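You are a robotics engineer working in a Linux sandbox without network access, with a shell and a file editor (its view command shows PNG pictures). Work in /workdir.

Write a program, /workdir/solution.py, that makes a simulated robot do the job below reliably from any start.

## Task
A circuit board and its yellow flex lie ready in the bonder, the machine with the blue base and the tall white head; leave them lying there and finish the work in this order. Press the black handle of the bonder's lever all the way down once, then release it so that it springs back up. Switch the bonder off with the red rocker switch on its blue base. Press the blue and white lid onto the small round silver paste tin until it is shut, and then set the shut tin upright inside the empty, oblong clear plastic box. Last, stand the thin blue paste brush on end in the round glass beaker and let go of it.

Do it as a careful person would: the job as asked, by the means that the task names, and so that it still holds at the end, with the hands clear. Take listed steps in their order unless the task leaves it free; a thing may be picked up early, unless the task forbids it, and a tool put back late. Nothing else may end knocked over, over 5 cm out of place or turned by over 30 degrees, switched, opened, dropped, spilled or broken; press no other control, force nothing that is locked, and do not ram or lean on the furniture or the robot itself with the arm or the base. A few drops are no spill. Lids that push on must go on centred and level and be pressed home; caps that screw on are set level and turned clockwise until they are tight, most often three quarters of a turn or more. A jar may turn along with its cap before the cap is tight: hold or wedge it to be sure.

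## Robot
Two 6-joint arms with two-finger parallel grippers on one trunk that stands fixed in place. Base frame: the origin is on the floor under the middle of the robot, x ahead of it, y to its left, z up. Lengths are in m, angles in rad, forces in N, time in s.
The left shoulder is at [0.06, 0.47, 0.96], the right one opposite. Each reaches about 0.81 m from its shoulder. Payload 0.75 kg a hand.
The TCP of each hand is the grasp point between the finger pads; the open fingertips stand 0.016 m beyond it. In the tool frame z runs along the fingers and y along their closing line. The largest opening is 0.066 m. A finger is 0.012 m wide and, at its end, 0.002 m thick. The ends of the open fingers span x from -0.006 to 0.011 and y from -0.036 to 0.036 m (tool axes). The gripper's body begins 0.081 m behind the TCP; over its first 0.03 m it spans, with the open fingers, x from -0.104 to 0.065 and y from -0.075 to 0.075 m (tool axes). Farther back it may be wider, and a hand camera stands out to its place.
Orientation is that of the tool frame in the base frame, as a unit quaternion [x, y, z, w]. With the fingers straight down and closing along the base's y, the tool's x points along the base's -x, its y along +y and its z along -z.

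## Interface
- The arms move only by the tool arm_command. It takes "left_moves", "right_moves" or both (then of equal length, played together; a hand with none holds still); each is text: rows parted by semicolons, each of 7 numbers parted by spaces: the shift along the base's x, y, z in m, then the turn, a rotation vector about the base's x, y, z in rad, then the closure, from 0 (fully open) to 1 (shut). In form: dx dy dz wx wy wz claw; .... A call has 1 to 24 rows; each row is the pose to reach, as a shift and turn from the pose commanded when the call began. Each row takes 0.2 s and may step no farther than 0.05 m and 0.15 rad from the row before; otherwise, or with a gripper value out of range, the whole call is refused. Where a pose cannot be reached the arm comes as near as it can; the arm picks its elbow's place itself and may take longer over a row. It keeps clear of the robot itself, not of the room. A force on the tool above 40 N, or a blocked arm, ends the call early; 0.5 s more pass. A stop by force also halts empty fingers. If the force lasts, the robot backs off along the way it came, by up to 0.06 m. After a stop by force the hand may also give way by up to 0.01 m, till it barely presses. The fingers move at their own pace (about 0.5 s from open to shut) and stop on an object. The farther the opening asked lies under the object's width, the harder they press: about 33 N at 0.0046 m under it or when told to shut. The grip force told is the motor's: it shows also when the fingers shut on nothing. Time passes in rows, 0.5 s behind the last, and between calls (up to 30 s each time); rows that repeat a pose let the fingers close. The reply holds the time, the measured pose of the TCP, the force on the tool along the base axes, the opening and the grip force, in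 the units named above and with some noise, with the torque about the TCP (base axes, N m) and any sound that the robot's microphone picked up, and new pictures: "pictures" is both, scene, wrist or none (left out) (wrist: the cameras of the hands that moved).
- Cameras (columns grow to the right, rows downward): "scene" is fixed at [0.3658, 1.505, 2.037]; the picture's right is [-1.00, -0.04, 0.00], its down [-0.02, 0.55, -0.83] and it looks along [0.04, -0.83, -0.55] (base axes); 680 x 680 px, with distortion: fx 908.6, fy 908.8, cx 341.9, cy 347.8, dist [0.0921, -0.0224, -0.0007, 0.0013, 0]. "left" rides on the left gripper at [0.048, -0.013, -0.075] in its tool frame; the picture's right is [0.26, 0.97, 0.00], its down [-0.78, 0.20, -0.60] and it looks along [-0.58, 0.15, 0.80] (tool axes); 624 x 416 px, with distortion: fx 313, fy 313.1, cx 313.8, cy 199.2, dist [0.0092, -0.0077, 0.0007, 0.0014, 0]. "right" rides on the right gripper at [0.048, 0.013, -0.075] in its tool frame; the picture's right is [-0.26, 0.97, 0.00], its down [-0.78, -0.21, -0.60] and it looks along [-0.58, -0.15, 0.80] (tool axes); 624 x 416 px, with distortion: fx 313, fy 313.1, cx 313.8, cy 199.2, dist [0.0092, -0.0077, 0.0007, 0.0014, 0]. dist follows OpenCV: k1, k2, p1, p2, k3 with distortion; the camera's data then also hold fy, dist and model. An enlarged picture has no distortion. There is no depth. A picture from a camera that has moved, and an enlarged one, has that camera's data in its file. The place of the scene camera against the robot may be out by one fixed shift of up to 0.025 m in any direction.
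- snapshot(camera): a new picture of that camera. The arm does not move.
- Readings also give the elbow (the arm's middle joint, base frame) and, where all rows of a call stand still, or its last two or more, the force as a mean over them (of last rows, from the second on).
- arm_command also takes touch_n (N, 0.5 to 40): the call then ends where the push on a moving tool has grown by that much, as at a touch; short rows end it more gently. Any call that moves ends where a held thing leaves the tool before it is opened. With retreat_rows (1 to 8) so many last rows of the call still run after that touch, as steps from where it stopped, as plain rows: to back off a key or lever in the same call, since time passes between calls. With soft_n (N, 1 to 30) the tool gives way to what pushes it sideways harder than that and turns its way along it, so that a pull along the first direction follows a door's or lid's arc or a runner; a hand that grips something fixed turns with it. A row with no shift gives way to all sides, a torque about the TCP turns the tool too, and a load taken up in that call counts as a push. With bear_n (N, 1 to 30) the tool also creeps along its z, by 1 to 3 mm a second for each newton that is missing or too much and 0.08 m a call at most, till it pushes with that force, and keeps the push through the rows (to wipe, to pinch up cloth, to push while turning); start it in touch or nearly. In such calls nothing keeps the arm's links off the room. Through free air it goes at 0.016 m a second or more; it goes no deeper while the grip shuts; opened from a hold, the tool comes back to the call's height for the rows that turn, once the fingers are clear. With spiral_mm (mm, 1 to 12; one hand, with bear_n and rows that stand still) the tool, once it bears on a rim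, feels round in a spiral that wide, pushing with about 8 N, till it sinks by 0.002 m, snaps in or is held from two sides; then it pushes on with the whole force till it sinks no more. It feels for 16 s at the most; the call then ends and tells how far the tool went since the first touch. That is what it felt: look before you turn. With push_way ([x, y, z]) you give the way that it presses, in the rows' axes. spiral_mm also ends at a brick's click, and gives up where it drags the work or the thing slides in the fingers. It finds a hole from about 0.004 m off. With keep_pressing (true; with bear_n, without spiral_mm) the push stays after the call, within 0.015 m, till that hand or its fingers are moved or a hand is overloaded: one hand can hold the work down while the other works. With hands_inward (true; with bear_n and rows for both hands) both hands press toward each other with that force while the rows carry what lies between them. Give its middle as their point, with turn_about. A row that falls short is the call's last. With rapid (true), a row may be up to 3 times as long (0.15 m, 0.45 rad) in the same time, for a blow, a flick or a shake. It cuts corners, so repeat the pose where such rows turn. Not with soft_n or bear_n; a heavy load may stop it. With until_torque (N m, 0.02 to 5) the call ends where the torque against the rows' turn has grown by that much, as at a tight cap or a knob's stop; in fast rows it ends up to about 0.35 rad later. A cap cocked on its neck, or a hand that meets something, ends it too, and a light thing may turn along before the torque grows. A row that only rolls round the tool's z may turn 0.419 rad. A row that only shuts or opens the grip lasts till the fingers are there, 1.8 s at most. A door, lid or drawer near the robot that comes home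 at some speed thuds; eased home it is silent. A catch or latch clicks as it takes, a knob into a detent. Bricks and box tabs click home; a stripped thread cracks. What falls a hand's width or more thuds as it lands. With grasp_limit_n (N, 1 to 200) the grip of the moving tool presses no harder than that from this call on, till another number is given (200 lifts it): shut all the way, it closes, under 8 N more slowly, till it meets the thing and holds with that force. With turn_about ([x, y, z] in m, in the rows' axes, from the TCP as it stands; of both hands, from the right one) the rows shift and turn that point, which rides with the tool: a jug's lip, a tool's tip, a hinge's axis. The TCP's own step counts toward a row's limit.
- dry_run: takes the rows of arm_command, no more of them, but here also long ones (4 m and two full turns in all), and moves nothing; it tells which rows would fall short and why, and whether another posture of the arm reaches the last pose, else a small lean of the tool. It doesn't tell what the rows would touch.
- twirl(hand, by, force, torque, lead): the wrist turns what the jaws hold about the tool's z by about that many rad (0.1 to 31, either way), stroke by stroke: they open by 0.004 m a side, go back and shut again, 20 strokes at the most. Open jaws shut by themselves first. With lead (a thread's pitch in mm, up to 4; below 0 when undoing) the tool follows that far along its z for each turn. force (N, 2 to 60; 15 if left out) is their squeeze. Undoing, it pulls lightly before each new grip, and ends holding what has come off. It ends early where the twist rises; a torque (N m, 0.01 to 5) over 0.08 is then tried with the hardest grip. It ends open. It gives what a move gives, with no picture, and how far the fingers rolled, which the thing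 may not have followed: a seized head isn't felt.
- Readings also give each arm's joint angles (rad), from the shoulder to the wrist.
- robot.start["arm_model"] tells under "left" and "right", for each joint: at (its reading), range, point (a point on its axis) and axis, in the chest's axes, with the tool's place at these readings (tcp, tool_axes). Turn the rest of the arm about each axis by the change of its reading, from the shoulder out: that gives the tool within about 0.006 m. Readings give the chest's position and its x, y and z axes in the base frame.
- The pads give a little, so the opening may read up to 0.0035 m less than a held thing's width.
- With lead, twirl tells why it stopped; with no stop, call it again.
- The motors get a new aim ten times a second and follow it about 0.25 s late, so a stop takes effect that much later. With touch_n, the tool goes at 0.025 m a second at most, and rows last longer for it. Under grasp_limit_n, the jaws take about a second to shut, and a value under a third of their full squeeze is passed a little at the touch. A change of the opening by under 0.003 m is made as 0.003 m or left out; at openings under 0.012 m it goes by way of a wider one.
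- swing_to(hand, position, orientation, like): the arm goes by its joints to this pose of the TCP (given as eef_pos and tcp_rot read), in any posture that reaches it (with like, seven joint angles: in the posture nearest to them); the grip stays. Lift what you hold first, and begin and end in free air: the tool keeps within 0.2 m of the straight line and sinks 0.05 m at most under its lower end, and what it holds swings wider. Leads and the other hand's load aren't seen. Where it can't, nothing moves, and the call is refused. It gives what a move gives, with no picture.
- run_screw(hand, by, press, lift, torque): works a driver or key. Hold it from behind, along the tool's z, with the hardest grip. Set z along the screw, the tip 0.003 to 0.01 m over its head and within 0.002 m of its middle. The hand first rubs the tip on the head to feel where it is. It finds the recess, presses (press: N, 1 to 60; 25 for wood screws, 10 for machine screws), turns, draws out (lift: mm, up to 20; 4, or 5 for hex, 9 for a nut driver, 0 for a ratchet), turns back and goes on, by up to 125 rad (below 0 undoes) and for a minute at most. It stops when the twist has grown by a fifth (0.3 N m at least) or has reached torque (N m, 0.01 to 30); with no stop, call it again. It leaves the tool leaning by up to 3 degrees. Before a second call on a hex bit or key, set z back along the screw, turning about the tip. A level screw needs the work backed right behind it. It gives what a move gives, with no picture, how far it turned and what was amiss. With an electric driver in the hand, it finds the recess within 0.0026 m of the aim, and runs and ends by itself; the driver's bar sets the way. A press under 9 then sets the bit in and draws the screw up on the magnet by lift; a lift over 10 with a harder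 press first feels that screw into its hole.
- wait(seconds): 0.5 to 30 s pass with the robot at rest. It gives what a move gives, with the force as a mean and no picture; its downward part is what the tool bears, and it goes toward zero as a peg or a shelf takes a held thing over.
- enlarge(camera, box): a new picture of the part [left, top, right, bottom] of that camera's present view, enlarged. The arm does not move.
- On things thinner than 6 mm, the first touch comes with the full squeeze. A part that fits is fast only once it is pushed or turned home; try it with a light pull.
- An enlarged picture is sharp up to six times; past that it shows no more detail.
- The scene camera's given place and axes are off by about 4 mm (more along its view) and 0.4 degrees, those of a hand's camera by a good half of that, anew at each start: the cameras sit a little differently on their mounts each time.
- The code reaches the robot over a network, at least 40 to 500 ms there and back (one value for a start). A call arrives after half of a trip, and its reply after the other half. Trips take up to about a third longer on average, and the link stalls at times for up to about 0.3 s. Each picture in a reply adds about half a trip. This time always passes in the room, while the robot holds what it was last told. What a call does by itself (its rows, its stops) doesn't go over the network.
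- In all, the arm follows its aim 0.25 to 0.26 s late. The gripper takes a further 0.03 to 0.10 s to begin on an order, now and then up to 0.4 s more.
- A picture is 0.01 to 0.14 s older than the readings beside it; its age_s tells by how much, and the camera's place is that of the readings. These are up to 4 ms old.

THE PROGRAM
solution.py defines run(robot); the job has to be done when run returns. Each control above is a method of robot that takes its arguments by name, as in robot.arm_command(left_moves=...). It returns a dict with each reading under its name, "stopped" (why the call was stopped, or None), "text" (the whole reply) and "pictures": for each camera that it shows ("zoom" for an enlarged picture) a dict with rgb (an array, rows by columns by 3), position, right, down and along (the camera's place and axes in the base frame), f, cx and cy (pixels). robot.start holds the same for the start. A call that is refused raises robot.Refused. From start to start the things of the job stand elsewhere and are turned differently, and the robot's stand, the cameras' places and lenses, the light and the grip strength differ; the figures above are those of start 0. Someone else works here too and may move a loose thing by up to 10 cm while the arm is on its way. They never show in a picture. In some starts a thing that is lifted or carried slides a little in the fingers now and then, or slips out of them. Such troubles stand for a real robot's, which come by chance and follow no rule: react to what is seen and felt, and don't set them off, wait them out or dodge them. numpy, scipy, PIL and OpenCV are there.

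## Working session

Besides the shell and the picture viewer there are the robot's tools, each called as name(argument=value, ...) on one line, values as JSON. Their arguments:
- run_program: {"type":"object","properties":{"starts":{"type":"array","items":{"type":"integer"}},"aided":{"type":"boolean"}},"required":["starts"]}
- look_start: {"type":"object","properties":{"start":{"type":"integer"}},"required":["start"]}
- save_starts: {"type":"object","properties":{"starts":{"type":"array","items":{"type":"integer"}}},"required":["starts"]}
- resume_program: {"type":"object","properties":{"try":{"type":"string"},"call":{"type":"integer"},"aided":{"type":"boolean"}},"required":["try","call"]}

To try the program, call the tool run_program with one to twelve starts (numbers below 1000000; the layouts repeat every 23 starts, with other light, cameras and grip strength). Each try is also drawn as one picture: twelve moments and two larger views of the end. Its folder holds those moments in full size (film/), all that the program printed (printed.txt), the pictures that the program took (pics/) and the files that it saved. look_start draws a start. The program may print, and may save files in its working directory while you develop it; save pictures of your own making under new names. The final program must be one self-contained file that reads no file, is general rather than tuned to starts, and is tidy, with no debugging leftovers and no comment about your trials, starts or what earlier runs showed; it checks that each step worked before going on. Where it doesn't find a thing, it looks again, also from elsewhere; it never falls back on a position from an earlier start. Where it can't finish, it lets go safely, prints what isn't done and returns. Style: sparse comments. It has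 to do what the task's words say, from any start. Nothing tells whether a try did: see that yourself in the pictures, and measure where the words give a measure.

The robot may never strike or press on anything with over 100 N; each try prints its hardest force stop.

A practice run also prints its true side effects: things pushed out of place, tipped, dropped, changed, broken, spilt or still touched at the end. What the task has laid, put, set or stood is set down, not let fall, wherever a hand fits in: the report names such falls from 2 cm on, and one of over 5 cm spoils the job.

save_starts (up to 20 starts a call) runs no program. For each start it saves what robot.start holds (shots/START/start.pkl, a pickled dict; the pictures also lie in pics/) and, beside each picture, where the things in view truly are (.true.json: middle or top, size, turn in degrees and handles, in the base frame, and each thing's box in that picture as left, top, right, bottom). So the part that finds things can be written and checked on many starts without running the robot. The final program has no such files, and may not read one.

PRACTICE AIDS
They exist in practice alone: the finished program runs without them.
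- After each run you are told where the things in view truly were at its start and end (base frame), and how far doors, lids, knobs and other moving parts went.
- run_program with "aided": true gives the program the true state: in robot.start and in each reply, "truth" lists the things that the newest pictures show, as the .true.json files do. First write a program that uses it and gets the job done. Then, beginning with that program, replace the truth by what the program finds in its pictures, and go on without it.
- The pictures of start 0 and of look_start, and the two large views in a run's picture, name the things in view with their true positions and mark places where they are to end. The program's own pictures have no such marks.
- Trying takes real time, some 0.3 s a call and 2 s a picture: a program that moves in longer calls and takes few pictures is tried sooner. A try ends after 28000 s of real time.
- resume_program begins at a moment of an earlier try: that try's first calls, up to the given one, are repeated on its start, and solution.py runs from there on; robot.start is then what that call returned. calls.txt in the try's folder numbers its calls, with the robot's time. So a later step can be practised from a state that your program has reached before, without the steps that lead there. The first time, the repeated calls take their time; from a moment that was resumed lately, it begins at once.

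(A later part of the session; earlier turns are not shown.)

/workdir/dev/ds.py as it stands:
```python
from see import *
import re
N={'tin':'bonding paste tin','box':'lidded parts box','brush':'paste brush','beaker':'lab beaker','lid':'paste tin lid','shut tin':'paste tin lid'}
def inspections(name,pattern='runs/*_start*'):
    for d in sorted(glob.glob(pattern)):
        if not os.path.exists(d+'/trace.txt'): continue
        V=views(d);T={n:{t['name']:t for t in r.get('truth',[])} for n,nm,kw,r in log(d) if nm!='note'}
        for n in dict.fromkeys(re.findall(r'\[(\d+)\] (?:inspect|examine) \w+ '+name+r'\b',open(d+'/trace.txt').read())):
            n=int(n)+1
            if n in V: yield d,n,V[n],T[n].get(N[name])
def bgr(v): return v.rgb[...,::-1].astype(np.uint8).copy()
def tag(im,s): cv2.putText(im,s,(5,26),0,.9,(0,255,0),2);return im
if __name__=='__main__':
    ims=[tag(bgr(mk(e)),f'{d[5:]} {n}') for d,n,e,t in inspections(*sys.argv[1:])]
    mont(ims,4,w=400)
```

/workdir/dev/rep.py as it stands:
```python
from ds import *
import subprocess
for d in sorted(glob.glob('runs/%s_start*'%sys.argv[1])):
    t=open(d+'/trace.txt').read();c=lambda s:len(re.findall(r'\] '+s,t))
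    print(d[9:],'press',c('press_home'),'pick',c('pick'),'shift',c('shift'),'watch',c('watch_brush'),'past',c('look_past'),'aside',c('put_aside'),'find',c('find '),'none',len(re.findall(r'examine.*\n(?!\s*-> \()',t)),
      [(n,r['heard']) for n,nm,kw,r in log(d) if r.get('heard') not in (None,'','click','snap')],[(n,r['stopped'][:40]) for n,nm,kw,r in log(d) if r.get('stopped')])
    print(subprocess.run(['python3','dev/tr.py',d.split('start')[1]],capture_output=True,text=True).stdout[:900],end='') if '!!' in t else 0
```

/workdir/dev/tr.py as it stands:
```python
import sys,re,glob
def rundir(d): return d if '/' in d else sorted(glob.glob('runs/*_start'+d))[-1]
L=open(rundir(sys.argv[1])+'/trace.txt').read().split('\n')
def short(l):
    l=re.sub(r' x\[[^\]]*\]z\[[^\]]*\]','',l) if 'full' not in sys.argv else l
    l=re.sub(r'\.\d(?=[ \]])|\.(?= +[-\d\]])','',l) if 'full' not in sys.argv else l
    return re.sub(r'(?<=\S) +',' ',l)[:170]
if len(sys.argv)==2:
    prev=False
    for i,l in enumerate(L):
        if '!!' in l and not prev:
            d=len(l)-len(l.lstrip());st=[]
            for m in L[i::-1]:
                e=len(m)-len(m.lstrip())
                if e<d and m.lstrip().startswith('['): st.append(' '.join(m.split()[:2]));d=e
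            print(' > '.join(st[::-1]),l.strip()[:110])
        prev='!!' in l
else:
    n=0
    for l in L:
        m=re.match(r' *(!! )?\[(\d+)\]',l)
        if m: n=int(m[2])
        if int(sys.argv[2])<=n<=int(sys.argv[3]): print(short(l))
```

run_program(starts=[92,93,94,95,96,97,98,99,101,102], aided=true)

```text
start 92: the program ran to its end; ended at 362 s after 184 calls; force stops 0; side effects: none; picture: runs/015_start92/film.png
truly, at the start (base frame, m): bonder lever middle [0.588, 0.165, 1.205], turned to -0.0 degrees (shut 0.0, open 62.0); bonder heater switch middle [0.575, 0.44, 0.906], turned to 9.0 degrees (shut -9.0, open 9.0); bonding paste tin middle [0.482, 0.085, 0.858], turned -66.0 degrees; chip box top [0.474, 0.322, 0.854], turned 96.0 degrees; paste brush middle [0.422, -0.097, 0.855], turned 3.0 degrees; lab beaker middle [0.509, -0.308, 0.897], turned -35.0 degrees; heat tape roll middle [0.39, 0.61, 0.855], turned -90.0 degrees; lidded parts box middle [0.474, 0.322, 0.88], turned 96.0 degrees; test button middle [0.606, -0.425, 0.894], slid to -0.0 (shut 0.0, open 0.003); clear tape roll middle [0.39, 0.73, 0.856], turned -90.0 degrees; curled end of the flex middle [0.512, 0.651, 0.851], turned to 1.3 degrees (shut 0.0, open 80.0); middle of the flex middle [0.525, 0.65, 0.85], turned to 0.0 degrees (shut 0.0, open 80.0); driver flex middle [0.538, 0.649, 0.85], turned 175.0 degrees; bonder head middle [0.66, 0.25, 1.021], slid to 0.0 (shut 0.0, open 0.043)
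truly, at the end (base frame, m): bonder lever middle [0.588, 0.165, 1.205], turned to -0.0 degrees (shut 0.0, open 62.0); bonder heater switch middle [0.575, 0.44, 0.906], turned to -9.0 degrees (shut -9.0, open 9.0); bonding paste tin middle [0.474, 0.321, 0.862], turned 139.0 degrees; chip box top [0.474, 0.322, 0.854], turned 96.0 degrees; paste brush middle [0.514, -0.279, 0.951], turned 78.0 degrees; lab beaker middle [0.509, -0.308, 0.897], turned -35.0 degrees; heat tape roll middle [0.39, 0.61, 0.855], turned -90.0 degrees; lidded parts box middle [0.474, 0.322, 0.88], turned 96.0 degrees; paste tin lid middle [0.474, 0.321, 0.869], turned 115.0 degrees; test button middle [0.606, -0.425, 0.894], slid to -0.0 (shut 0.0, open 0.003); clear tape roll middle [0.39, 0.73, 0.856], turned -90.0 degrees; curled end of the flex middle [0.512, 0.651, 0.851], turned to 1.3 degrees (shut 0.0, open 80.0); middle of the flex middle [0.525, 0.65, 0.85], turned to 0.0 degrees (shut 0.0, open 80.0); driver flex middle [0.538, 0.649, 0.85], turned 175.0 degrees; bonder head middle [0.66, 0.25, 1.021], slid to 0.0 (shut 0.0, open 0.043)
truly, parts that move: bonder lever turns from 0 (shut) to 62 (open) degrees: -0 at the start, -0 to 62 on the way, -0 at the end; bonder heater switch turns from -9 (shut) to 9 (open) degrees: 9 at the start, -9 to 9 on the way, -9 at the end; test button slides from 0 (shut) to 3 (open) mm: -0 at the start, -0 to -0 on the way, -0 at the end; curled end of the flex turns from 0 (shut) to 80 (open) degrees: 1.3 at the start, 1.3 to 1.3 on the way, 1.3 at the end; middle of the flex turns from 0 (shut) to 80 (open) degrees: 0 at the start, 0 to 0 on the way, 0 at the end; bonder head slides from 0 (shut) to 43 (open) mm: 0 at the start, 0 to 43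 on the way, 0 at the end; preheater dial turns from 0 (shut) to 270 (open) degrees: 0 at the start, 0 to 0 on the way, 0 at the end; tester lid turns from 0 (shut) to 100 (open) degrees: 100 at the start, 100 to 100 on the way, 100 at the end
All steps are done.

start 93: the program ran to its end; ended at 318 s after 177 calls; force stops 0; side effects: none; picture: runs/015_start93/film.png
truly, at the start (base frame, m): bonder lever middle [0.638, 0.165, 1.205], turned to -0.0 degrees (shut 0.0, open 62.0); bonder heater switch middle [0.625, 0.44, 0.906], turned to 9.0 degrees (shut -9.0, open 9.0); bonding paste tin middle [0.465, 0.136, 0.858], turned 163.0 degrees; chip box top [0.472, 0.286, 0.854], turned -118.0 degrees; paste brush middle [0.425, -0.083, 0.855], turned 65.0 degrees; lab beaker middle [0.45, -0.282, 0.897], turned 64.0 degrees; heat tape roll middle [0.44, 0.61, 0.855], turned -90.0 degrees; lidded parts box middle [0.472, 0.286, 0.88], turned -118.0 degrees; clear tape roll middle [0.44, 0.73, 0.856], turned -90.0 degrees; curled end of the flex middle [0.562, 0.651, 0.851], turned to 1.3 degrees (shut 0.0, open 80.0); test button middle [0.656, -0.425, 0.894], slid to -0.0 (shut 0.0, open 0.003); middle of the flex middle [0.575, 0.65, 0.85], turned to 0.0 degrees (shut 0.0, open 80.0)
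truly, at the end (base frame, m): bonder lever middle [0.638, 0.165, 1.205], turned to -0.0 degrees (shut 0.0, open 62.0); bonder heater switch middle [0.625, 0.44, 0.906], turned to -9.0 degrees (shut -9.0, open 9.0); bonding paste tin middle [0.471, 0.286, 0.862], turned -155.0 degrees; chip box top [0.472, 0.286, 0.854], turned -118.0 degrees; paste brush middle [0.456, -0.251, 0.951], turned 79.0 degrees; lab beaker middle [0.45, -0.282, 0.897], turned 64.0 degrees; heat tape roll middle [0.44, 0.61, 0.855], turned -90.0 degrees; lidded parts box middle [0.472, 0.286, 0.88], turned -118.0 degrees; paste tin lid middle [0.471, 0.286, 0.869], turned 8.0 degrees; test button middle [0.656, -0.425, 0.894], slid to -0.0 (shut 0.0, open 0.003)
truly, parts that move: bonder lever turns from 0 (shut) to 62 (open) degrees: -0 at the start, -0 to 62 on the way, -0 at the end; bonder heater switch turns from -9 (shut) to 9 (open) degrees: 9 at the start, -9 to 9 on the way, -9 at the end; curled end of the flex turns from 0 (shut) to 80 (open) degrees: 1.3 at the start, 1.3 to 1.3 on the way, 1.3 at the end; test button slides from 0 (shut) to 3 (open) mm: -0 at the start, -0 to -0 on the way, -0 at the end; middle of the flex turns from 0 (shut) to 80 (open) degrees: 0 at the start, 0 to 0 on the way, 0 at the end; preheater dial turns from 0 (shut) to 270 (open) degrees: 0 at the start, 0 to 0 on the way, 0 at the end; tester power switch turns from -9 (shut) to 9 (open) degrees: -9 at the start, -9 to -9 on the way, -9 at the end; bonder head slides from 0 (shut) to 43 (open) mm: 0 at the start, 0 to 43 on the way, 0 at the end
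All steps are done.

start 94: the program ran to its end; ended at 391 s after 212 calls; force stops 0; side effects: none; picture: runs/015_start94/film.png
truly, at the start (base frame, m): bonder lever middle [0.588, 0.165, 1.205], turned to -0.0 degrees (shut 0.0, open 62.0); bonder heater switch middle [0.575, 0.44, 0.906], turned to 9.0 degrees (shut -9.0, open 9.0); bonding paste tin middle [0.431, -0.01, 0.858], turned 9.0 degrees; chip box top [0.389, 0.168, 0.854], turned -110.0 degrees; paste brush middle [0.369, -0.156, 0.855], turned -94.0 degrees; lab beaker middle [0.479, -0.219, 0.897], turned -147.0 degrees; heat tape roll middle [0.39, 0.61, 0.855], turned -90.0 degrees; test button middle [0.606, -0.425, 0.894], slid to -0.0 (shut 0.0, open 0.003); clear tape roll middle [0.39, 0.73, 0.856], turned -90.0 degrees; curled end of the flex middle [0.512, 0.651, 0.851], turned to 1.3 degrees (shut 0.0, open 80.0); middle of the flex middle [0.525, 0.65, 0.85], turned to 0.0 degrees (shut 0.0, open 80.0); lidded parts box middle [0.389, 0.168, 0.88], turned -110.0 degrees; driver flex middle [0.538, 0.649, 0.85], turned 175.0 degrees
truly, at the end (base frame, m): bonder lever middle [0.588, 0.165, 1.205], turned to -0.0 degrees (shut 0.0, open 62.0); bonder heater switch middle [0.575, 0.44, 0.906], turned to -9.0 degrees (shut -9.0, open 9.0); chip box top [0.389, 0.168, 0.854], turned -110.0 degrees; paste brush middle [0.48, -0.19, 0.951], turned 80.0 degrees; lab beaker middle [0.479, -0.219, 0.897], turned -147.0 degrees; heat tape roll middle [0.39, 0.61, 0.855], turned -90.0 degrees; test button middle [0.606, -0.425, 0.894], slid to -0.0 (shut 0.0, open 0.003); curled end of the flex middle [0.512, 0.651, 0.851], turned to 1.3 degrees (shut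 0.0, open 80.0); middle of the flex middle [0.525, 0.65, 0.85], turned to 0.0 degrees (shut 0.0, open 80.0); lidded parts box middle [0.389, 0.168, 0.88], turned -110.0 degrees; driver flex middle [0.538, 0.649, 0.85], turned 175.0 degrees; paste tin lid middle [0.39, 0.167, 0.869], turned -29.0 degrees
truly, parts that move: bonder lever turns from 0 (shut) to 62 (open) degrees: -0 at the start, -0 to 62 on the way, -0 at the end; bonder heater switch turns from -9 (shut) to 9 (open) degrees: 9 at the start, -9 to 9 on the way, -9 at the end; test button slides from 0 (shut) to 3 (open) mm: -0 at the start, -0 to -0 on the way, -0 at the end; curled end of the flex turns from 0 (shut) to 80 (open) degrees: 1.3 at the start, 1.3 to 1.3 on the way, 1.3 at the end; middle of the flex turns from 0 (shut) to 80 (open) degrees: 0 at the start, 0 to 0 on the way, 0 at the end; preheater dial turns from 0 (shut) to 270 (open) degrees: 0 at the start, 0 to 0 on the way, 0 at the end; tester lid turns from 0 (shut) to 100 (open) degrees: 100 at the start, 100 to 100 on the way, 100 at the end; tester power switch turns from -9 (shut) to 9 (open) degrees: -9 at the start, -9 to -9 on the way, -9 at the end
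All steps are done.

start 95: the program ran to its end; ended at 428 s after 252 calls; force stops 0; side effects: none; picture: runs/015_start95/film.png
truly, at the start (base frame, m): bonder lever middle [0.538, 0.215, 1.205], turned to -0.0 degrees (shut 0.0, open 62.0); bonder heater switch middle [0.525, 0.49, 0.906], turned to 9.0 degrees (shut -9.0, open 9.0); bonding paste tin middle [0.418, 0.189, 0.858], turned 6.0 degrees; chip box top [0.316, 0.279, 0.854], turned -99.0 degrees; paste brush middle [0.305, 0.064, 0.855], turned -75.0 degrees; lab beaker middle [0.415, -0.236, 0.897], turned 82.0 degrees; lidded parts box middle [0.316, 0.279, 0.88], turned -99.0 degrees; heat tape roll middle [0.34, 0.66, 0.855], turned -90.0 degrees; bonder head middle [0.61, 0.3, 1.021], slid to 0.0 (shut 0.0, open 0.043); test button middle [0.556, -0.375, 0.894], slid to -0.0 (shut 0.0, open 0.003); hot bar middle [0.61, 0.3, 0.976], slid to -0.0 (shut 0.0, open 0.003); driver flex middle [0.592, 0.313, 0.913], turned -90.0 degrees; middle of the flex middle [0.592, 0.3, 0.913], turned to 0.0 degrees (shut 0.0, open 80.0); curled end of the flex middle [0.462, 0.701, 0.851], turned to 1.3 degrees (shut 0.0, open 80.0); curled end of the flex middle [0.592, 0.287, 0.915], turned to 1.3 degrees (shut 0.0, open 80.0); middle of the flex middle [0.475, 0.7, 0.85], turned to 0.0 degrees (shut 0.0, open 80.0)
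truly, at the end (base frame, m): bonder lever middle [0.538, 0.215, 1.205], turned to -0.0 degrees (shut 0.0, open 62.0); bonder heater switch middle [0.525, 0.49, 0.906], turned to -9.0 degrees (shut -9.0, open 9.0); bonding paste tin middle [0.315, 0.276, 0.862], turned 29.0 degrees; chip box top [0.316, 0.279, 0.854], turned -99.0 degrees; paste brush middle [0.419, -0.205, 0.95], turned 82.0 degrees; lab beaker middle [0.415, -0.236, 0.897], turned 82.0 degrees; lidded parts box middle [0.316, 0.279, 0.88], turned -99.0 degrees; paste tin lid middle [0.315, 0.276, 0.869], turned -76.0 degrees; heat tape roll middle [0.34, 0.66, 0.855], turned -90.0 degrees; bonder head middle [0.61, 0.3, 1.021], slid to 0.0 (shut 0.0, open 0.043); test button middle [0.556, -0.375, 0.894], slid to -0.0 (shut 0.0, open 0.003); hot bar middle [0.61, 0.3, 0.976], slid to -0.0 (shut 0.0, open 0.003); driver flex middle [0.592, 0.313, 0.913], turned -90.0 degrees; middle of the flex middle [0.592, 0.3, 0.913], turned to 0.0 degrees (shut 0.0, open 80.0); curled end of the flex middle [0.462, 0.701, 0.851], turned to 1.3 degrees (shut 0.0, open 80.0); curled end of the flex middle [0.592, 0.287, 0.915], turned to 1.3 degrees (shut 0.0, open 80.0)
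truly, parts that move: bonder lever turns from 0 (shut) to 62 (open) degrees: -0 at the start, -0 to 62 on the way, -0 at the end; bonder heater switch turns from -9 (shut) to 9 (open) degrees: 9 at the start, -9 to 9 on the way, -9 at the end; bonder head slides from 0 (shut) to 43 (open) mm: 0 at the start, 0 to 43 on the way, 0 at the end; test button slides from 0 (shut) to 3 (open) mm: -0 at the start, -0 to -0 on the way, -0 at the end; hot bar slides from 0 (shut) to 3 (open) mm: -0 at the start, -0 to 0.9 on the way, -0 at the end; middle of the flex turns from 0 (shut) to 80 (open) degrees: 0 at the start, 0 to 0 on the way, 0 at the end; curled end of the flex turns from 0 (shut) to 80 (open) degrees: 1.3 at the start, 1.3 to 1.3 on the way, 1.3 at the end; curled end of the flex turns from 0 (shut) to 80 (open) degrees: 1.3 at the start, 1.3 to 1.3 on the way, 1.3 at the end
Trouble: the brush has moved
All steps are done.

start 96: the program ran to its end; ended at 317 s after 178 calls; force stops 0; side effects: none; picture: runs/015_start96/film.png
truly, at the start (base frame, m): bonder lever middle [0.588, 0.165, 1.205], turned to -0.0 degrees (shut 0.0, open 62.0); bonder heater switch middle [0.575, 0.44, 0.906], turned to 9.0 degrees (shut -9.0, open 9.0); bonding paste tin middle [0.461, 0.141, 0.858], turned 34.0 degrees; chip box top [0.42, 0.291, 0.854], turned -74.0 degrees; paste brush middle [0.421, -0.027, 0.855], turned 96.0 degrees; lab beaker middle [0.43, -0.267, 0.897], turned 157.0 degrees; heat tape roll middle [0.39, 0.61, 0.855], turned -90.0 degrees; lidded parts box middle [0.42, 0.291, 0.88], turned -74.0 degrees; test button middle [0.606, -0.425, 0.894], slid to -0.0 (shut 0.0, open 0.003); clear tape roll middle [0.39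, 0.73, 0.856], turned -90.0 degrees; curled end of the flex middle [0.512, 0.651, 0.851], turned to 1.3 degrees (shut 0.0, open 80.0); middle of the flex middle [0.525, 0.65, 0.85], turned to 0.0 degrees (shut 0.0, open 80.0); driver flex middle [0.538, 0.649, 0.85], turned 175.0 degrees; bonder head middle [0.66, 0.25, 1.021], slid to 0.0 (shut 0.0, open 0.043)
truly, at the end (base frame, m): bonder lever middle [0.588, 0.165, 1.205], turned to -0.0 degrees (shut 0.0, open 62.0); bonder heater switch middle [0.575, 0.44, 0.906], turned to -9.0 degrees (shut -9.0, open 9.0); chip box top [0.42, 0.291, 0.854], turned -74.0 degrees; paste brush middle [0.43, -0.237, 0.951], turned 79.0 degrees; lab beaker middle [0.43, -0.267, 0.897], turned 157.0 degrees; lidded parts box middle [0.42, 0.291, 0.88], turned -74.0 degrees; paste tin lid middle [0.421, 0.289, 0.869], turned 121.0 degrees; test button middle [0.606, -0.425, 0.894], slid to -0.0 (shut 0.0, open 0.003); bonder head middle [0.66, 0.25, 1.021], slid to 0.0 (shut 0.0, open 0.043)
truly, parts that move: bonder lever turns from 0 (shut) to 62 (open) degrees: -0 at the start, -0 to 62 on the way, -0 at the end; bonder heater switch turns from -9 (shut) to 9 (open) degrees: 9 at the start, -9 to 9 on the way, -9 at the end; test button slides from 0 (shut) to 3 (open) mm: -0 at the start, -0 to -0 on the way, -0 at the end; curled end of the flex turns from 0 (shut) to 80 (open) degrees: 1.3 at the start, 1.3 to 1.3 on the way, 1.3 at the end; middle of the flex turns from 0 (shut) to 80 (open) degrees: 0 at the start, 0 to 0 on the way, 0 at the end; bonder head slides from 0 (shut) to 43 (open) mm: 0 at the start, 0 to 43 on the way, 0 at the end; preheater dial turns from 0 (shut) to 270 (open) degrees: 0 at the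 start, 0 to 0 on the way, 0 at the end; tester lid turns from 0 (shut) to 100 (open) degrees: 100 at the start, 100 to 100 on the way, 100 at the end
All steps are done.

start 97: the program ran to its end; ended at 421 s after 211 calls; force stops 1, the hardest at 40 N; side effects: none; picture: runs/015_start97/film.png
truly, at the start (base frame, m): bonder lever middle [0.588, 0.165, 1.205], turned to -0.0 degrees (shut 0.0, open 62.0); bonder heater switch middle [0.575, 0.44, 0.906], turned to 9.0 degrees (shut -9.0, open 9.0); bonding paste tin middle [0.5, 0.08, 0.858], turned -90.0 degrees; chip box top [0.414, 0.203, 0.854], turned 145.0 degrees; paste brush middle [0.39, -0.058, 0.855], turned -127.0 degrees; lab beaker middle [0.424, -0.238, 0.897], turned 160.0 degrees; heat tape roll middle [0.39, 0.61, 0.855], turned -90.0 degrees; lidded parts box middle [0.414, 0.203, 0.88], turned 145.0 degrees; test button middle [0.606, -0.425, 0.894], slid to -0.0 (shut 0.0, open 0.003); clear tape roll middle [0.39, 0.73, 0.856], turned -90.0 degrees; curled end of the flex middle [0.512, 0.651, 0.851], turned to 1.3 degrees (shut 0.0, open 80.0); middle of the flex middle [0.525, 0.65, 0.85], turned to 0.0 degrees (shut 0.0, open 80.0); driver flex middle [0.538, 0.649, 0.85], turned 175.0 degrees; bonder head middle [0.66, 0.25, 1.021], slid to 0.0 (shut 0.0, open 0.043)
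truly, at the end (base frame, m): bonder lever middle [0.588, 0.165, 1.205], turned to -0.0 degrees (shut 0.0, open 62.0); bonder heater switch middle [0.575, 0.44, 0.906], turned to -9.0 degrees (shut -9.0, open 9.0); chip box top [0.414, 0.203, 0.854], turned 145.0 degrees; paste brush middle [0.43, -0.208, 0.951], turned 81.0 degrees; lab beaker middle [0.424, -0.238, 0.897], turned 160.0 degrees; heat tape roll middle [0.39, 0.61, 0.855], turned -90.0 degrees; lidded parts box middle [0.414, 0.203, 0.88], turned 145.0 degrees; test button middle [0.606, -0.425, 0.894], slid to -0.0 (shut 0.0, open 0.003); paste tin lid middle [0.418, 0.201, 0.869], turned 166.0 degrees; curled end of the flex middle [0.512, 0.651, 0.851], turned to 1.3 degrees (shut 0.0, open 80.0); middle of the flex middle [0.525, 0.65, 0.85], turned to 0.0 degrees (shut 0.0, open 80.0); driver flex middle [0.538, 0.649, 0.85], turned 175.0 degrees; bonder head middle [0.66, 0.25, 1.021], slid to 0.0 (shut 0.0, open 0.043)
truly, parts that move: bonder lever turns from 0 (shut) to 62 (open) degrees: -0 at the start, -0 to 62 on the way, -0 at the end; bonder heater switch turns from -9 (shut) to 9 (open) degrees: 9 at the start, -9 to 9 on the way, -9 at the end; test button slides from 0 (shut) to 3 (open) mm: -0 at the start, -0 to -0 on the way, -0 at the end; curled end of the flex turns from 0 (shut) to 80 (open) degrees: 1.3 at the start, 1.3 to 1.3 on the way, 1.3 at the end; middle of the flex turns from 0 (shut) to 80 (open) degrees: 0 at the start, 0 to 0 on the way, 0 at the end; bonder head slides from 0 (shut) to 43 (open) mm: 0 at the start, 0 to 43 on the way, 0 at the end; preheater dial turns from 0 (shut) to 270 (open) degrees: 0 at the start, 0 to 0 on the way, 0 at the end; tester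 lid turns from 0 (shut) to 100 (open) degrees: 100 at the start, 100 to 100 on the way, 100 at the end
Trouble: left arm: stopped in row 5 (left hand): the force on the tool passed its limit at 40 N (the readings are from after the stop); the commanded pose is now the measured one
All steps are done.

start 98: the program ran to its end; ended at 286 s after 171 calls; force stops 0; side effects: none; picture: runs/015_start98/film.png
truly, at the start (base frame, m): bonder lever middle [0.538, 0.215, 1.205], turned to -0.0 degrees (shut 0.0, open 62.0); bonder heater switch middle [0.525, 0.49, 0.906], turned to 9.0 degrees (shut -9.0, open 9.0); bonding paste tin middle [0.38, 0.121, 0.858], turned 169.0 degrees; chip box top [0.352, 0.273, 0.854], turned -128.0 degrees; paste brush middle [0.375, -0.072, 0.855], turned 2.0 degrees; lab beaker middle [0.364, -0.177, 0.897], turned -167.0 degrees; lidded parts box middle [0.352, 0.273, 0.88], turned -128.0 degrees; heat tape roll middle [0.34, 0.66, 0.855], turned -90.0 degrees; bonder head middle [0.61, 0.3, 1.021], slid to 0.0 (shut 0.0, open 0.043); test button middle [0.556, -0.375, 0.894], slid to -0.0 (shut 0.0, open 0.003); hot bar middle [0.61, 0.3, 0.976], slid to -0.0 (shut 0.0, open 0.003); driver flex middle [0.592, 0.313, 0.913], turned -90.0 degrees; curled end of the flex middle [0.462, 0.701, 0.851], turned to 1.3 degrees (shut 0.0, open 80.0); middle of the flex middle [0.592, 0.3, 0.913], turned to 0.0 degrees (shut 0.0, open 80.0); curled end of the flex middle [0.592, 0.287, 0.915], turned to 1.3 degrees (shut 0.0, open 80.0); middle of the flex middle [0.475, 0.7, 0.85], turned to 0.0 degrees (shut 0.0, open 80.0)
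truly, at the end (base frame, m): bonder lever middle [0.538, 0.215, 1.205], turned to -0.0 degrees (shut 0.0, open 62.0); bonder heater switch middle [0.525, 0.49, 0.906], turned to -9.0 degrees (shut -9.0, open 9.0); bonding paste tin middle [0.353, 0.271, 0.862], turned 177.0 degrees; chip box top [0.352, 0.273, 0.854], turned -128.0 degrees; paste brush middle [0.371, -0.148, 0.95], turned 76.0 degrees; lab beaker middle [0.364, -0.177, 0.897], turned -167.0 degrees; lidded parts box middle [0.352, 0.273, 0.88], turned -128.0 degrees; paste tin lid middle [0.353, 0.271, 0.869], turned -36.0 degrees; heat tape roll middle [0.34, 0.66, 0.855], turned -90.0 degrees; bonder head middle [0.61, 0.3, 1.021], slid to 0.0 (shut 0.0, open 0.043); test button middle [0.556, -0.375, 0.894], slid to -0.0 (shut 0.0, open 0.003); hot bar middle [0.61, 0.3, 0.976], slid to -0.0 (shut 0.0, open 0.003); driver flex middle [0.592, 0.313, 0.913], turned -90.0 degrees; middle of the flex middle [0.592, 0.3, 0.913], turned to 0.0 degrees (shut 0.0, open 80.0); curled end of the flex middle [0.462, 0.701, 0.851], turned to 1.3 degrees (shut 0.0, open 80.0); curled end of the flex middle [0.592, 0.287, 0.915], turned to 1.3 degrees (shut 0.0, open 80.0)
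truly, parts that move: bonder lever turns from 0 (shut) to 62 (open) degrees: -0 at the start, -0 to 62 on the way, -0 at the end; bonder heater switch turns from -9 (shut) to 9 (open) degrees: 9 at the start, -9 to 9 on the way, -9 at the end; bonder head slides from 0 (shut) to 43 (open) mm: 0 at the start, 0 to 43 on the way, 0 at the end; test button slides from 0 (shut) to 3 (open) mm: -0 at the start, -0 to -0 on the way, -0 at the end; hot bar slides from 0 (shut) to 3 (open) mm: -0 at the start, -0 to 0.9 on the way, -0 at the end; curled end of the flex turns from 0 (shut) to 80 (open) degrees: 1.3 at the start, 1.3 to 1.3 on the way, 1.3 at the end; middle of the flex turns from 0 (shut) to 80 (open) degrees: 0 at the start, 0 to 0 on the way, 0 at the end; curled end of the flex turns from 0 (shut) to 80 (open) degrees: 1.3 at the start, 1.3 to 1.3 on the way, 1.3 at the end
All steps are done.

start 99: the program ran to its end; ended at 383 s after 208 calls; force stops 0; side effects: none; picture: runs/015_start99/film.png
truly, at the start (base frame, m): bonder lever middle [0.588, 0.215, 1.205], turned to -0.0 degrees (shut 0.0, open 62.0); bonder heater switch middle [0.575, 0.49, 0.906], turned to 9.0 degrees (shut -9.0, open 9.0); bonding paste tin middle [0.495, 0.082, 0.858], turned 9.0 degrees; chip box top [0.411, 0.39, 0.854], turned -20.0 degrees; paste brush middle [0.372, 0.125, 0.855], turned 114.0 degrees; lab beaker middle [0.422, -0.182, 0.897], turned -137.0 degrees; lidded parts box middle [0.411, 0.39, 0.88], turned -20.0 degrees; heat tape roll middle [0.39, 0.66, 0.855], turned -90.0 degrees; test button middle [0.606, -0.375, 0.894], slid to -0.0 (shut 0.0, open 0.003); bonder head middle [0.66, 0.3, 1.021], slid to 0.0 (shut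 0.0, open 0.043); curled end of the flex middle [0.512, 0.701, 0.851], turned to 1.3 degrees (shut 0.0, open 80.0); clear tape roll middle [0.39, 0.78, 0.856], turned -90.0 degrees; preheater dial middle [0.561, -0.7, 0.884], turned to 0.0 degrees (shut 0.0, open 270.0); middle of the flex middle [0.525, 0.7, 0.85], turned to 0.0 degrees (shut 0.0, open 80.0); job card middle [0.4, -0.78, 0.85], turned -87.0 degrees; driver flex middle [0.642, 0.313, 0.913], turned -90.0 degrees
truly, at the end (base frame, m): bonder lever middle [0.588, 0.215, 1.205], turned to -0.0 degrees (shut 0.0, open 62.0); bonder heater switch middle [0.575, 0.49, 0.906], turned to -9.0 degrees (shut -9.0, open 9.0); chip box top [0.411, 0.39, 0.854], turned -20.0 degrees; paste brush middle [0.426, -0.154, 0.951], turned 80.0 degrees; lab beaker middle [0.422, -0.182, 0.897], turned -137.0 degrees; lidded parts box middle [0.411, 0.39, 0.88], turned -20.0 degrees; paste tin lid middle [0.413, 0.388, 0.869], turned 2.0 degrees; test button middle [0.606, -0.375, 0.894], slid to -0.0 (shut 0.0, open 0.003); bonder head middle [0.66, 0.3, 1.021], slid to 0.0 (shut 0.0, open 0.043); preheater dial middle [0.561, -0.7, 0.884], turned to 0.0 degrees (shut 0.0, open 270.0)
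truly, parts that move: bonder lever turns from 0 (shut) to 62 (open) degrees: -0 at the start, -0 to 62 on the way, -0 at the end; bonder heater switch turns from -9 (shut) to 9 (open) degrees: 9 at the start, -9 to 9 on the way, -9 at the end; test button slides from 0 (shut) to 3 (open) mm: -0 at the start, -0 to -0 on the way, -0 at the end; bonder head slides from 0 (shut) to 43 (open) mm: 0 at the start, 0 to 43 on the way, 0 at the end; curled end of the flex turns from 0 (shut) to 80 (open) degrees: 1.3 at the start, 1.3 to 1.3 on the way, 1.3 at the end; preheater dial turns from 0 (shut) to 270 (open) degrees: 0 at the start, 0 to 0 on the way, 0 at the end; middle of the flex turns from 0 (shut) to 80 (open) degrees: 0 at the start, 0 to 0 on the way, 0 at the end; tester power switch turns from -9 (shut) to 9 (open) degrees: -9 at the start, -9 to -9 on the way, -9 at the end
All steps are done.

start 101: the program ran to its end; ended at 355 s after 178 calls; force stops 0; side effects: none; picture: runs/015_start101/film.png
truly, at the start (base frame, m): bonder lever middle [0.588, 0.165, 1.205], turned to -0.0 degrees (shut 0.0, open 62.0); bonder heater switch middle [0.575, 0.44, 0.906], turned to 9.0 degrees (shut -9.0, open 9.0); bonding paste tin middle [0.487, 0.095, 0.858], turned -51.0 degrees; chip box top [0.418, 0.34, 0.854], turned -103.0 degrees; paste brush middle [0.405, -0.028, 0.855], turned 96.0 degrees; lab beaker middle [0.485, -0.167, 0.897], turned 93.0 degrees; lidded parts box middle [0.418, 0.34, 0.88], turned -103.0 degrees; heat tape roll middle [0.39, 0.61, 0.855], turned -90.0 degrees; test button middle [0.606, -0.425, 0.894], slid to -0.0 (shut 0.0, open 0.003); clear tape roll middle [0.39, 0.73, 0.856], turned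 -90.0 degrees; curled end of the flex middle [0.512, 0.651, 0.851], turned to 1.3 degrees (shut 0.0, open 80.0); middle of the flex middle [0.525, 0.65, 0.85], turned to 0.0 degrees (shut 0.0, open 80.0); driver flex middle [0.538, 0.649, 0.85], turned 175.0 degrees; bonder head middle [0.66, 0.25, 1.021], slid to 0.0 (shut 0.0, open 0.043)
truly, at the end (base frame, m): bonder lever middle [0.588, 0.165, 1.205], turned to -0.0 degrees (shut 0.0, open 62.0); bonder heater switch middle [0.575, 0.44, 0.906], turned to -9.0 degrees (shut -9.0, open 9.0); chip box top [0.418, 0.34, 0.854], turned -103.0 degrees; paste brush middle [0.488, -0.136, 0.951], turned 79.0 degrees; lab beaker middle [0.485, -0.167, 0.897], turned 93.0 degrees; lidded parts box middle [0.418, 0.34, 0.88], turned -103.0 degrees; paste tin lid middle [0.418, 0.337, 0.869], turned -60.0 degrees; heat tape roll middle [0.39, 0.61, 0.855], turned -90.0 degrees; clear tape roll middle [0.39, 0.73, 0.856], turned -90.0 degrees; test button middle [0.606, -0.425, 0.894], slid to -0.0 (shut 0.0, open 0.003); bonder head middle [0.66, 0.25, 1.021], slid to 0.0 (shut 0.0, open 0.043)
truly, parts that move: bonder lever turns from 0 (shut) to 62 (open) degrees: -0 at the start, -0 to 62 on the way, -0 at the end; bonder heater switch turns from -9 (shut) to 9 (open) degrees: 9 at the start, -9 to 9 on the way, -9 at the end; test button slides from 0 (shut) to 3 (open) mm: -0 at the start, -0 to -0 on the way, -0 at the end; curled end of the flex turns from 0 (shut) to 80 (open) degrees: 1.3 at the start, 1.3 to 1.3 on the way, 1.3 at the end; middle of the flex turns from 0 (shut) to 80 (open) degrees: 0 at the start, 0 to 0 on the way, 0 at the end; bonder head slides from 0 (shut) to 43 (open) mm: 0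 at the start, 0 to 43 on the way, 0 at the end; preheater dial turns from 0 (shut) to 270 (open) degrees: 0 at the start, 0 to 0 on the way, 0 at the end; tester lid turns from 0 (shut) to 100 (open) degrees: 100 at the start, 100 to 100 on the way, 100 at the end
All steps are done.

start 102: the program ran to its end; ended at 328 s after 195 calls; force stops 0; side effects: none; picture: runs/015_start102/film.png
truly, at the start (base frame, m): bonder lever middle [0.488, 0.265, 1.205], turned to -0.0 degrees (shut 0.0, open 62.0); bonder heater switch middle [0.475, 0.54, 0.906], turned to 9.0 degrees (shut -9.0, open 9.0); bonding paste tin middle [0.37, 0.168, 0.858], turned 84.0 degrees; chip box top [0.296, 0.407, 0.854], turned 80.0 degrees; paste brush middle [0.245, 0.035, 0.855], turned -75.0 degrees; lab beaker middle [0.359, -0.061, 0.897], turned -174.0 degrees; lidded parts box middle [0.296, 0.407, 0.88], turned 80.0 degrees; bonder head middle [0.56, 0.35, 1.021], slid to 0.0 (shut 0.0, open 0.043); hot bar middle [0.56, 0.35, 0.976], slid to -0.0 (shut 0.0, open 0.003); driver flex middle [0.542, 0.363, 0.913], turned -90.0 degrees; middle of the flex middle [0.542, 0.35, 0.913], turned to 0.0 degrees (shut 0.0, open 80.0); preheater dial middle [0.461, -0.65, 0.884], turned to 0.0 degrees (shut 0.0, open 270.0); curled end of the flex middle [0.542, 0.337, 0.915], turned to 1.3 degrees (shut 0.0, open 80.0); bonder middle [0.583, 0.35, 1.03], turned -90.0 degrees; SB-3227 source board middle [0.568, 0.35, 0.913], turned -90.0 degrees; heat tape roll middle [0.29, 0.71, 0.855], turned -90.0 degrees
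truly, at the end (base frame, m): bonder lever middle [0.488, 0.265, 1.205], turned to -0.0 degrees (shut 0.0, open 62.0); bonder heater switch middle [0.475, 0.54, 0.906], turned to -9.0 degrees (shut -9.0, open 9.0); bonding paste tin middle [0.297, 0.407, 0.862], turned 83.0 degrees; chip box top [0.296, 0.407, 0.854], turned 80.0 degrees; paste brush middle [0.386, -0.05, 0.95], turned 22.0 degrees; lab beaker middle [0.359, -0.061, 0.897], turned -174.0 degrees; lidded parts box middle [0.296, 0.407, 0.88], turned 80.0 degrees; paste tin lid middle [0.297, 0.407, 0.869], turned -89.0 degrees; bonder head middle [0.56, 0.35, 1.021], slid to 0.0 (shut 0.0, open 0.043); hot bar middle [0.56, 0.35, 0.976], slid to -0.0 (shut 0.0, open 0.003); driver flex middle [0.542, 0.363, 0.913], turned -90.0 degrees; middle of the flex middle [0.542, 0.35, 0.913], turned to 0.0 degrees (shut 0.0, open 80.0); preheater dial middle [0.461, -0.65, 0.884], turned to 0.0 degrees (shut 0.0, open 270.0); curled end of the flex middle [0.542, 0.337, 0.915], turned to 1.3 degrees (shut 0.0, open 80.0); test button middle [0.506, -0.325, 0.894], slid to -0.0 (shut 0.0, open 0.003); bonder middle [0.583, 0.35, 1.03], turned -90.0 degrees
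truly, parts that move: bonder lever turns from 0 (shut) to 62 (open) degrees: -0 at the start, -0 to 62 on the way, -0 at the end; bonder heater switch turns from -9 (shut) to 9 (open) degrees: 9 at the start, -9 to 9 on the way, -9 at the end; bonder head slides from 0 (shut) to 43 (open) mm: 0 at the start, 0 to 43 on the way, 0 at the end; hot bar slides from 0 (shut) to 3 (open) mm: -0 at the start, -0 to 0.9 on the way, -0 at the end; middle of the flex turns from 0 (shut) to 80 (open) degrees: 0 at the start, 0 to 0 on the way, 0 at the end; preheater dial turns from 0 (shut) to 270 (open) degrees: 0 at the start, 0 to 0 on the way, 0 at the end; curled end of the flex turns from 0 (shut) to 80 (open) degrees: 1.3 at the start, 1.3 to 1.3 on the way, 1.3 at the end; test button slides from 0 (shut) to 3 (open) mm: -0 at the start, -0 to -0 on the way, -0 at the end
All steps are done.
```

```bash
cd /workdir; python3 dev/rep.py 015; ls runs | tail -15; wc -l parts/*.py
```

```text
start101 press 1 pick 3 shift 0 watch 2 past 0 aside 0 find 4 none 0 [(42, 'thud')] []
start102 press 1 pick 3 shift 0 watch 2 past 0 aside 0 find 7 none 0 [(42, 'thud')] []
start92 press 1 pick 3 shift 0 watch 2 past 0 aside 0 find 4 none 0 [(42, 'thud')] []
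start93 press 1 pick 3 shift 0 watch 2 past 0 aside 0 find 4 none 0 [(42, 'thud')] []
start94 press 1 pick 4 shift 1 watch 2 past 0 aside 0 find 5 none 0 [(42, 'thud')] []
start95 press 1 pick 6 shift 2 watch 2 past 0 aside 0 find 9 none 0 [(42, 'thud')] []
[134] stand_brush > [138] fetch > [142] pick !! [150] Trouble('the brush has moved')
start96 press 1 pick 3 shift 0 watch 2 past 0 aside 0 find 5 none 0 [(44, 'thud')] []
start97 press 1 pick 4 shift 0 watch 2 past 0 aside 1 find 7 none 0 [(42, 'thud')] [(122, 'stopped in row 5 (left hand): the force ')]
[101] box_tin > [121] bring > [121] carry > [121] travel !! [122] Trouble('left arm: stopped in row 5 (left hand): the force on the tool passed its limit at 40 N (the 
start98 press 1 pick 3 shift 0 watch 2 past 0 aside 0 find 4 none 0 [(42, 'thud')] []
start99 press 1 pick 4 shift 1 watch 2 past 0 aside 0 find 5 none 0 [(42, 'thud')] []
014_start19
014_start20
014_start21
014_start22
014_start8
015_start101
015_start102
015_start92
015_start93
015_start94
015_start95
015_start96
015_start97
015_start98
015_start99
   53 parts/00_head.py
   49 parts/05_sizes.py
  114 parts/10_view.py
   97 parts/20_kin.py
  279 parts/30_hand.py
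  272 parts/40_find.py
  187 parts/50_room.py
  324 parts/60_robot.py
  318 parts/70_job.py
 1693 total
```

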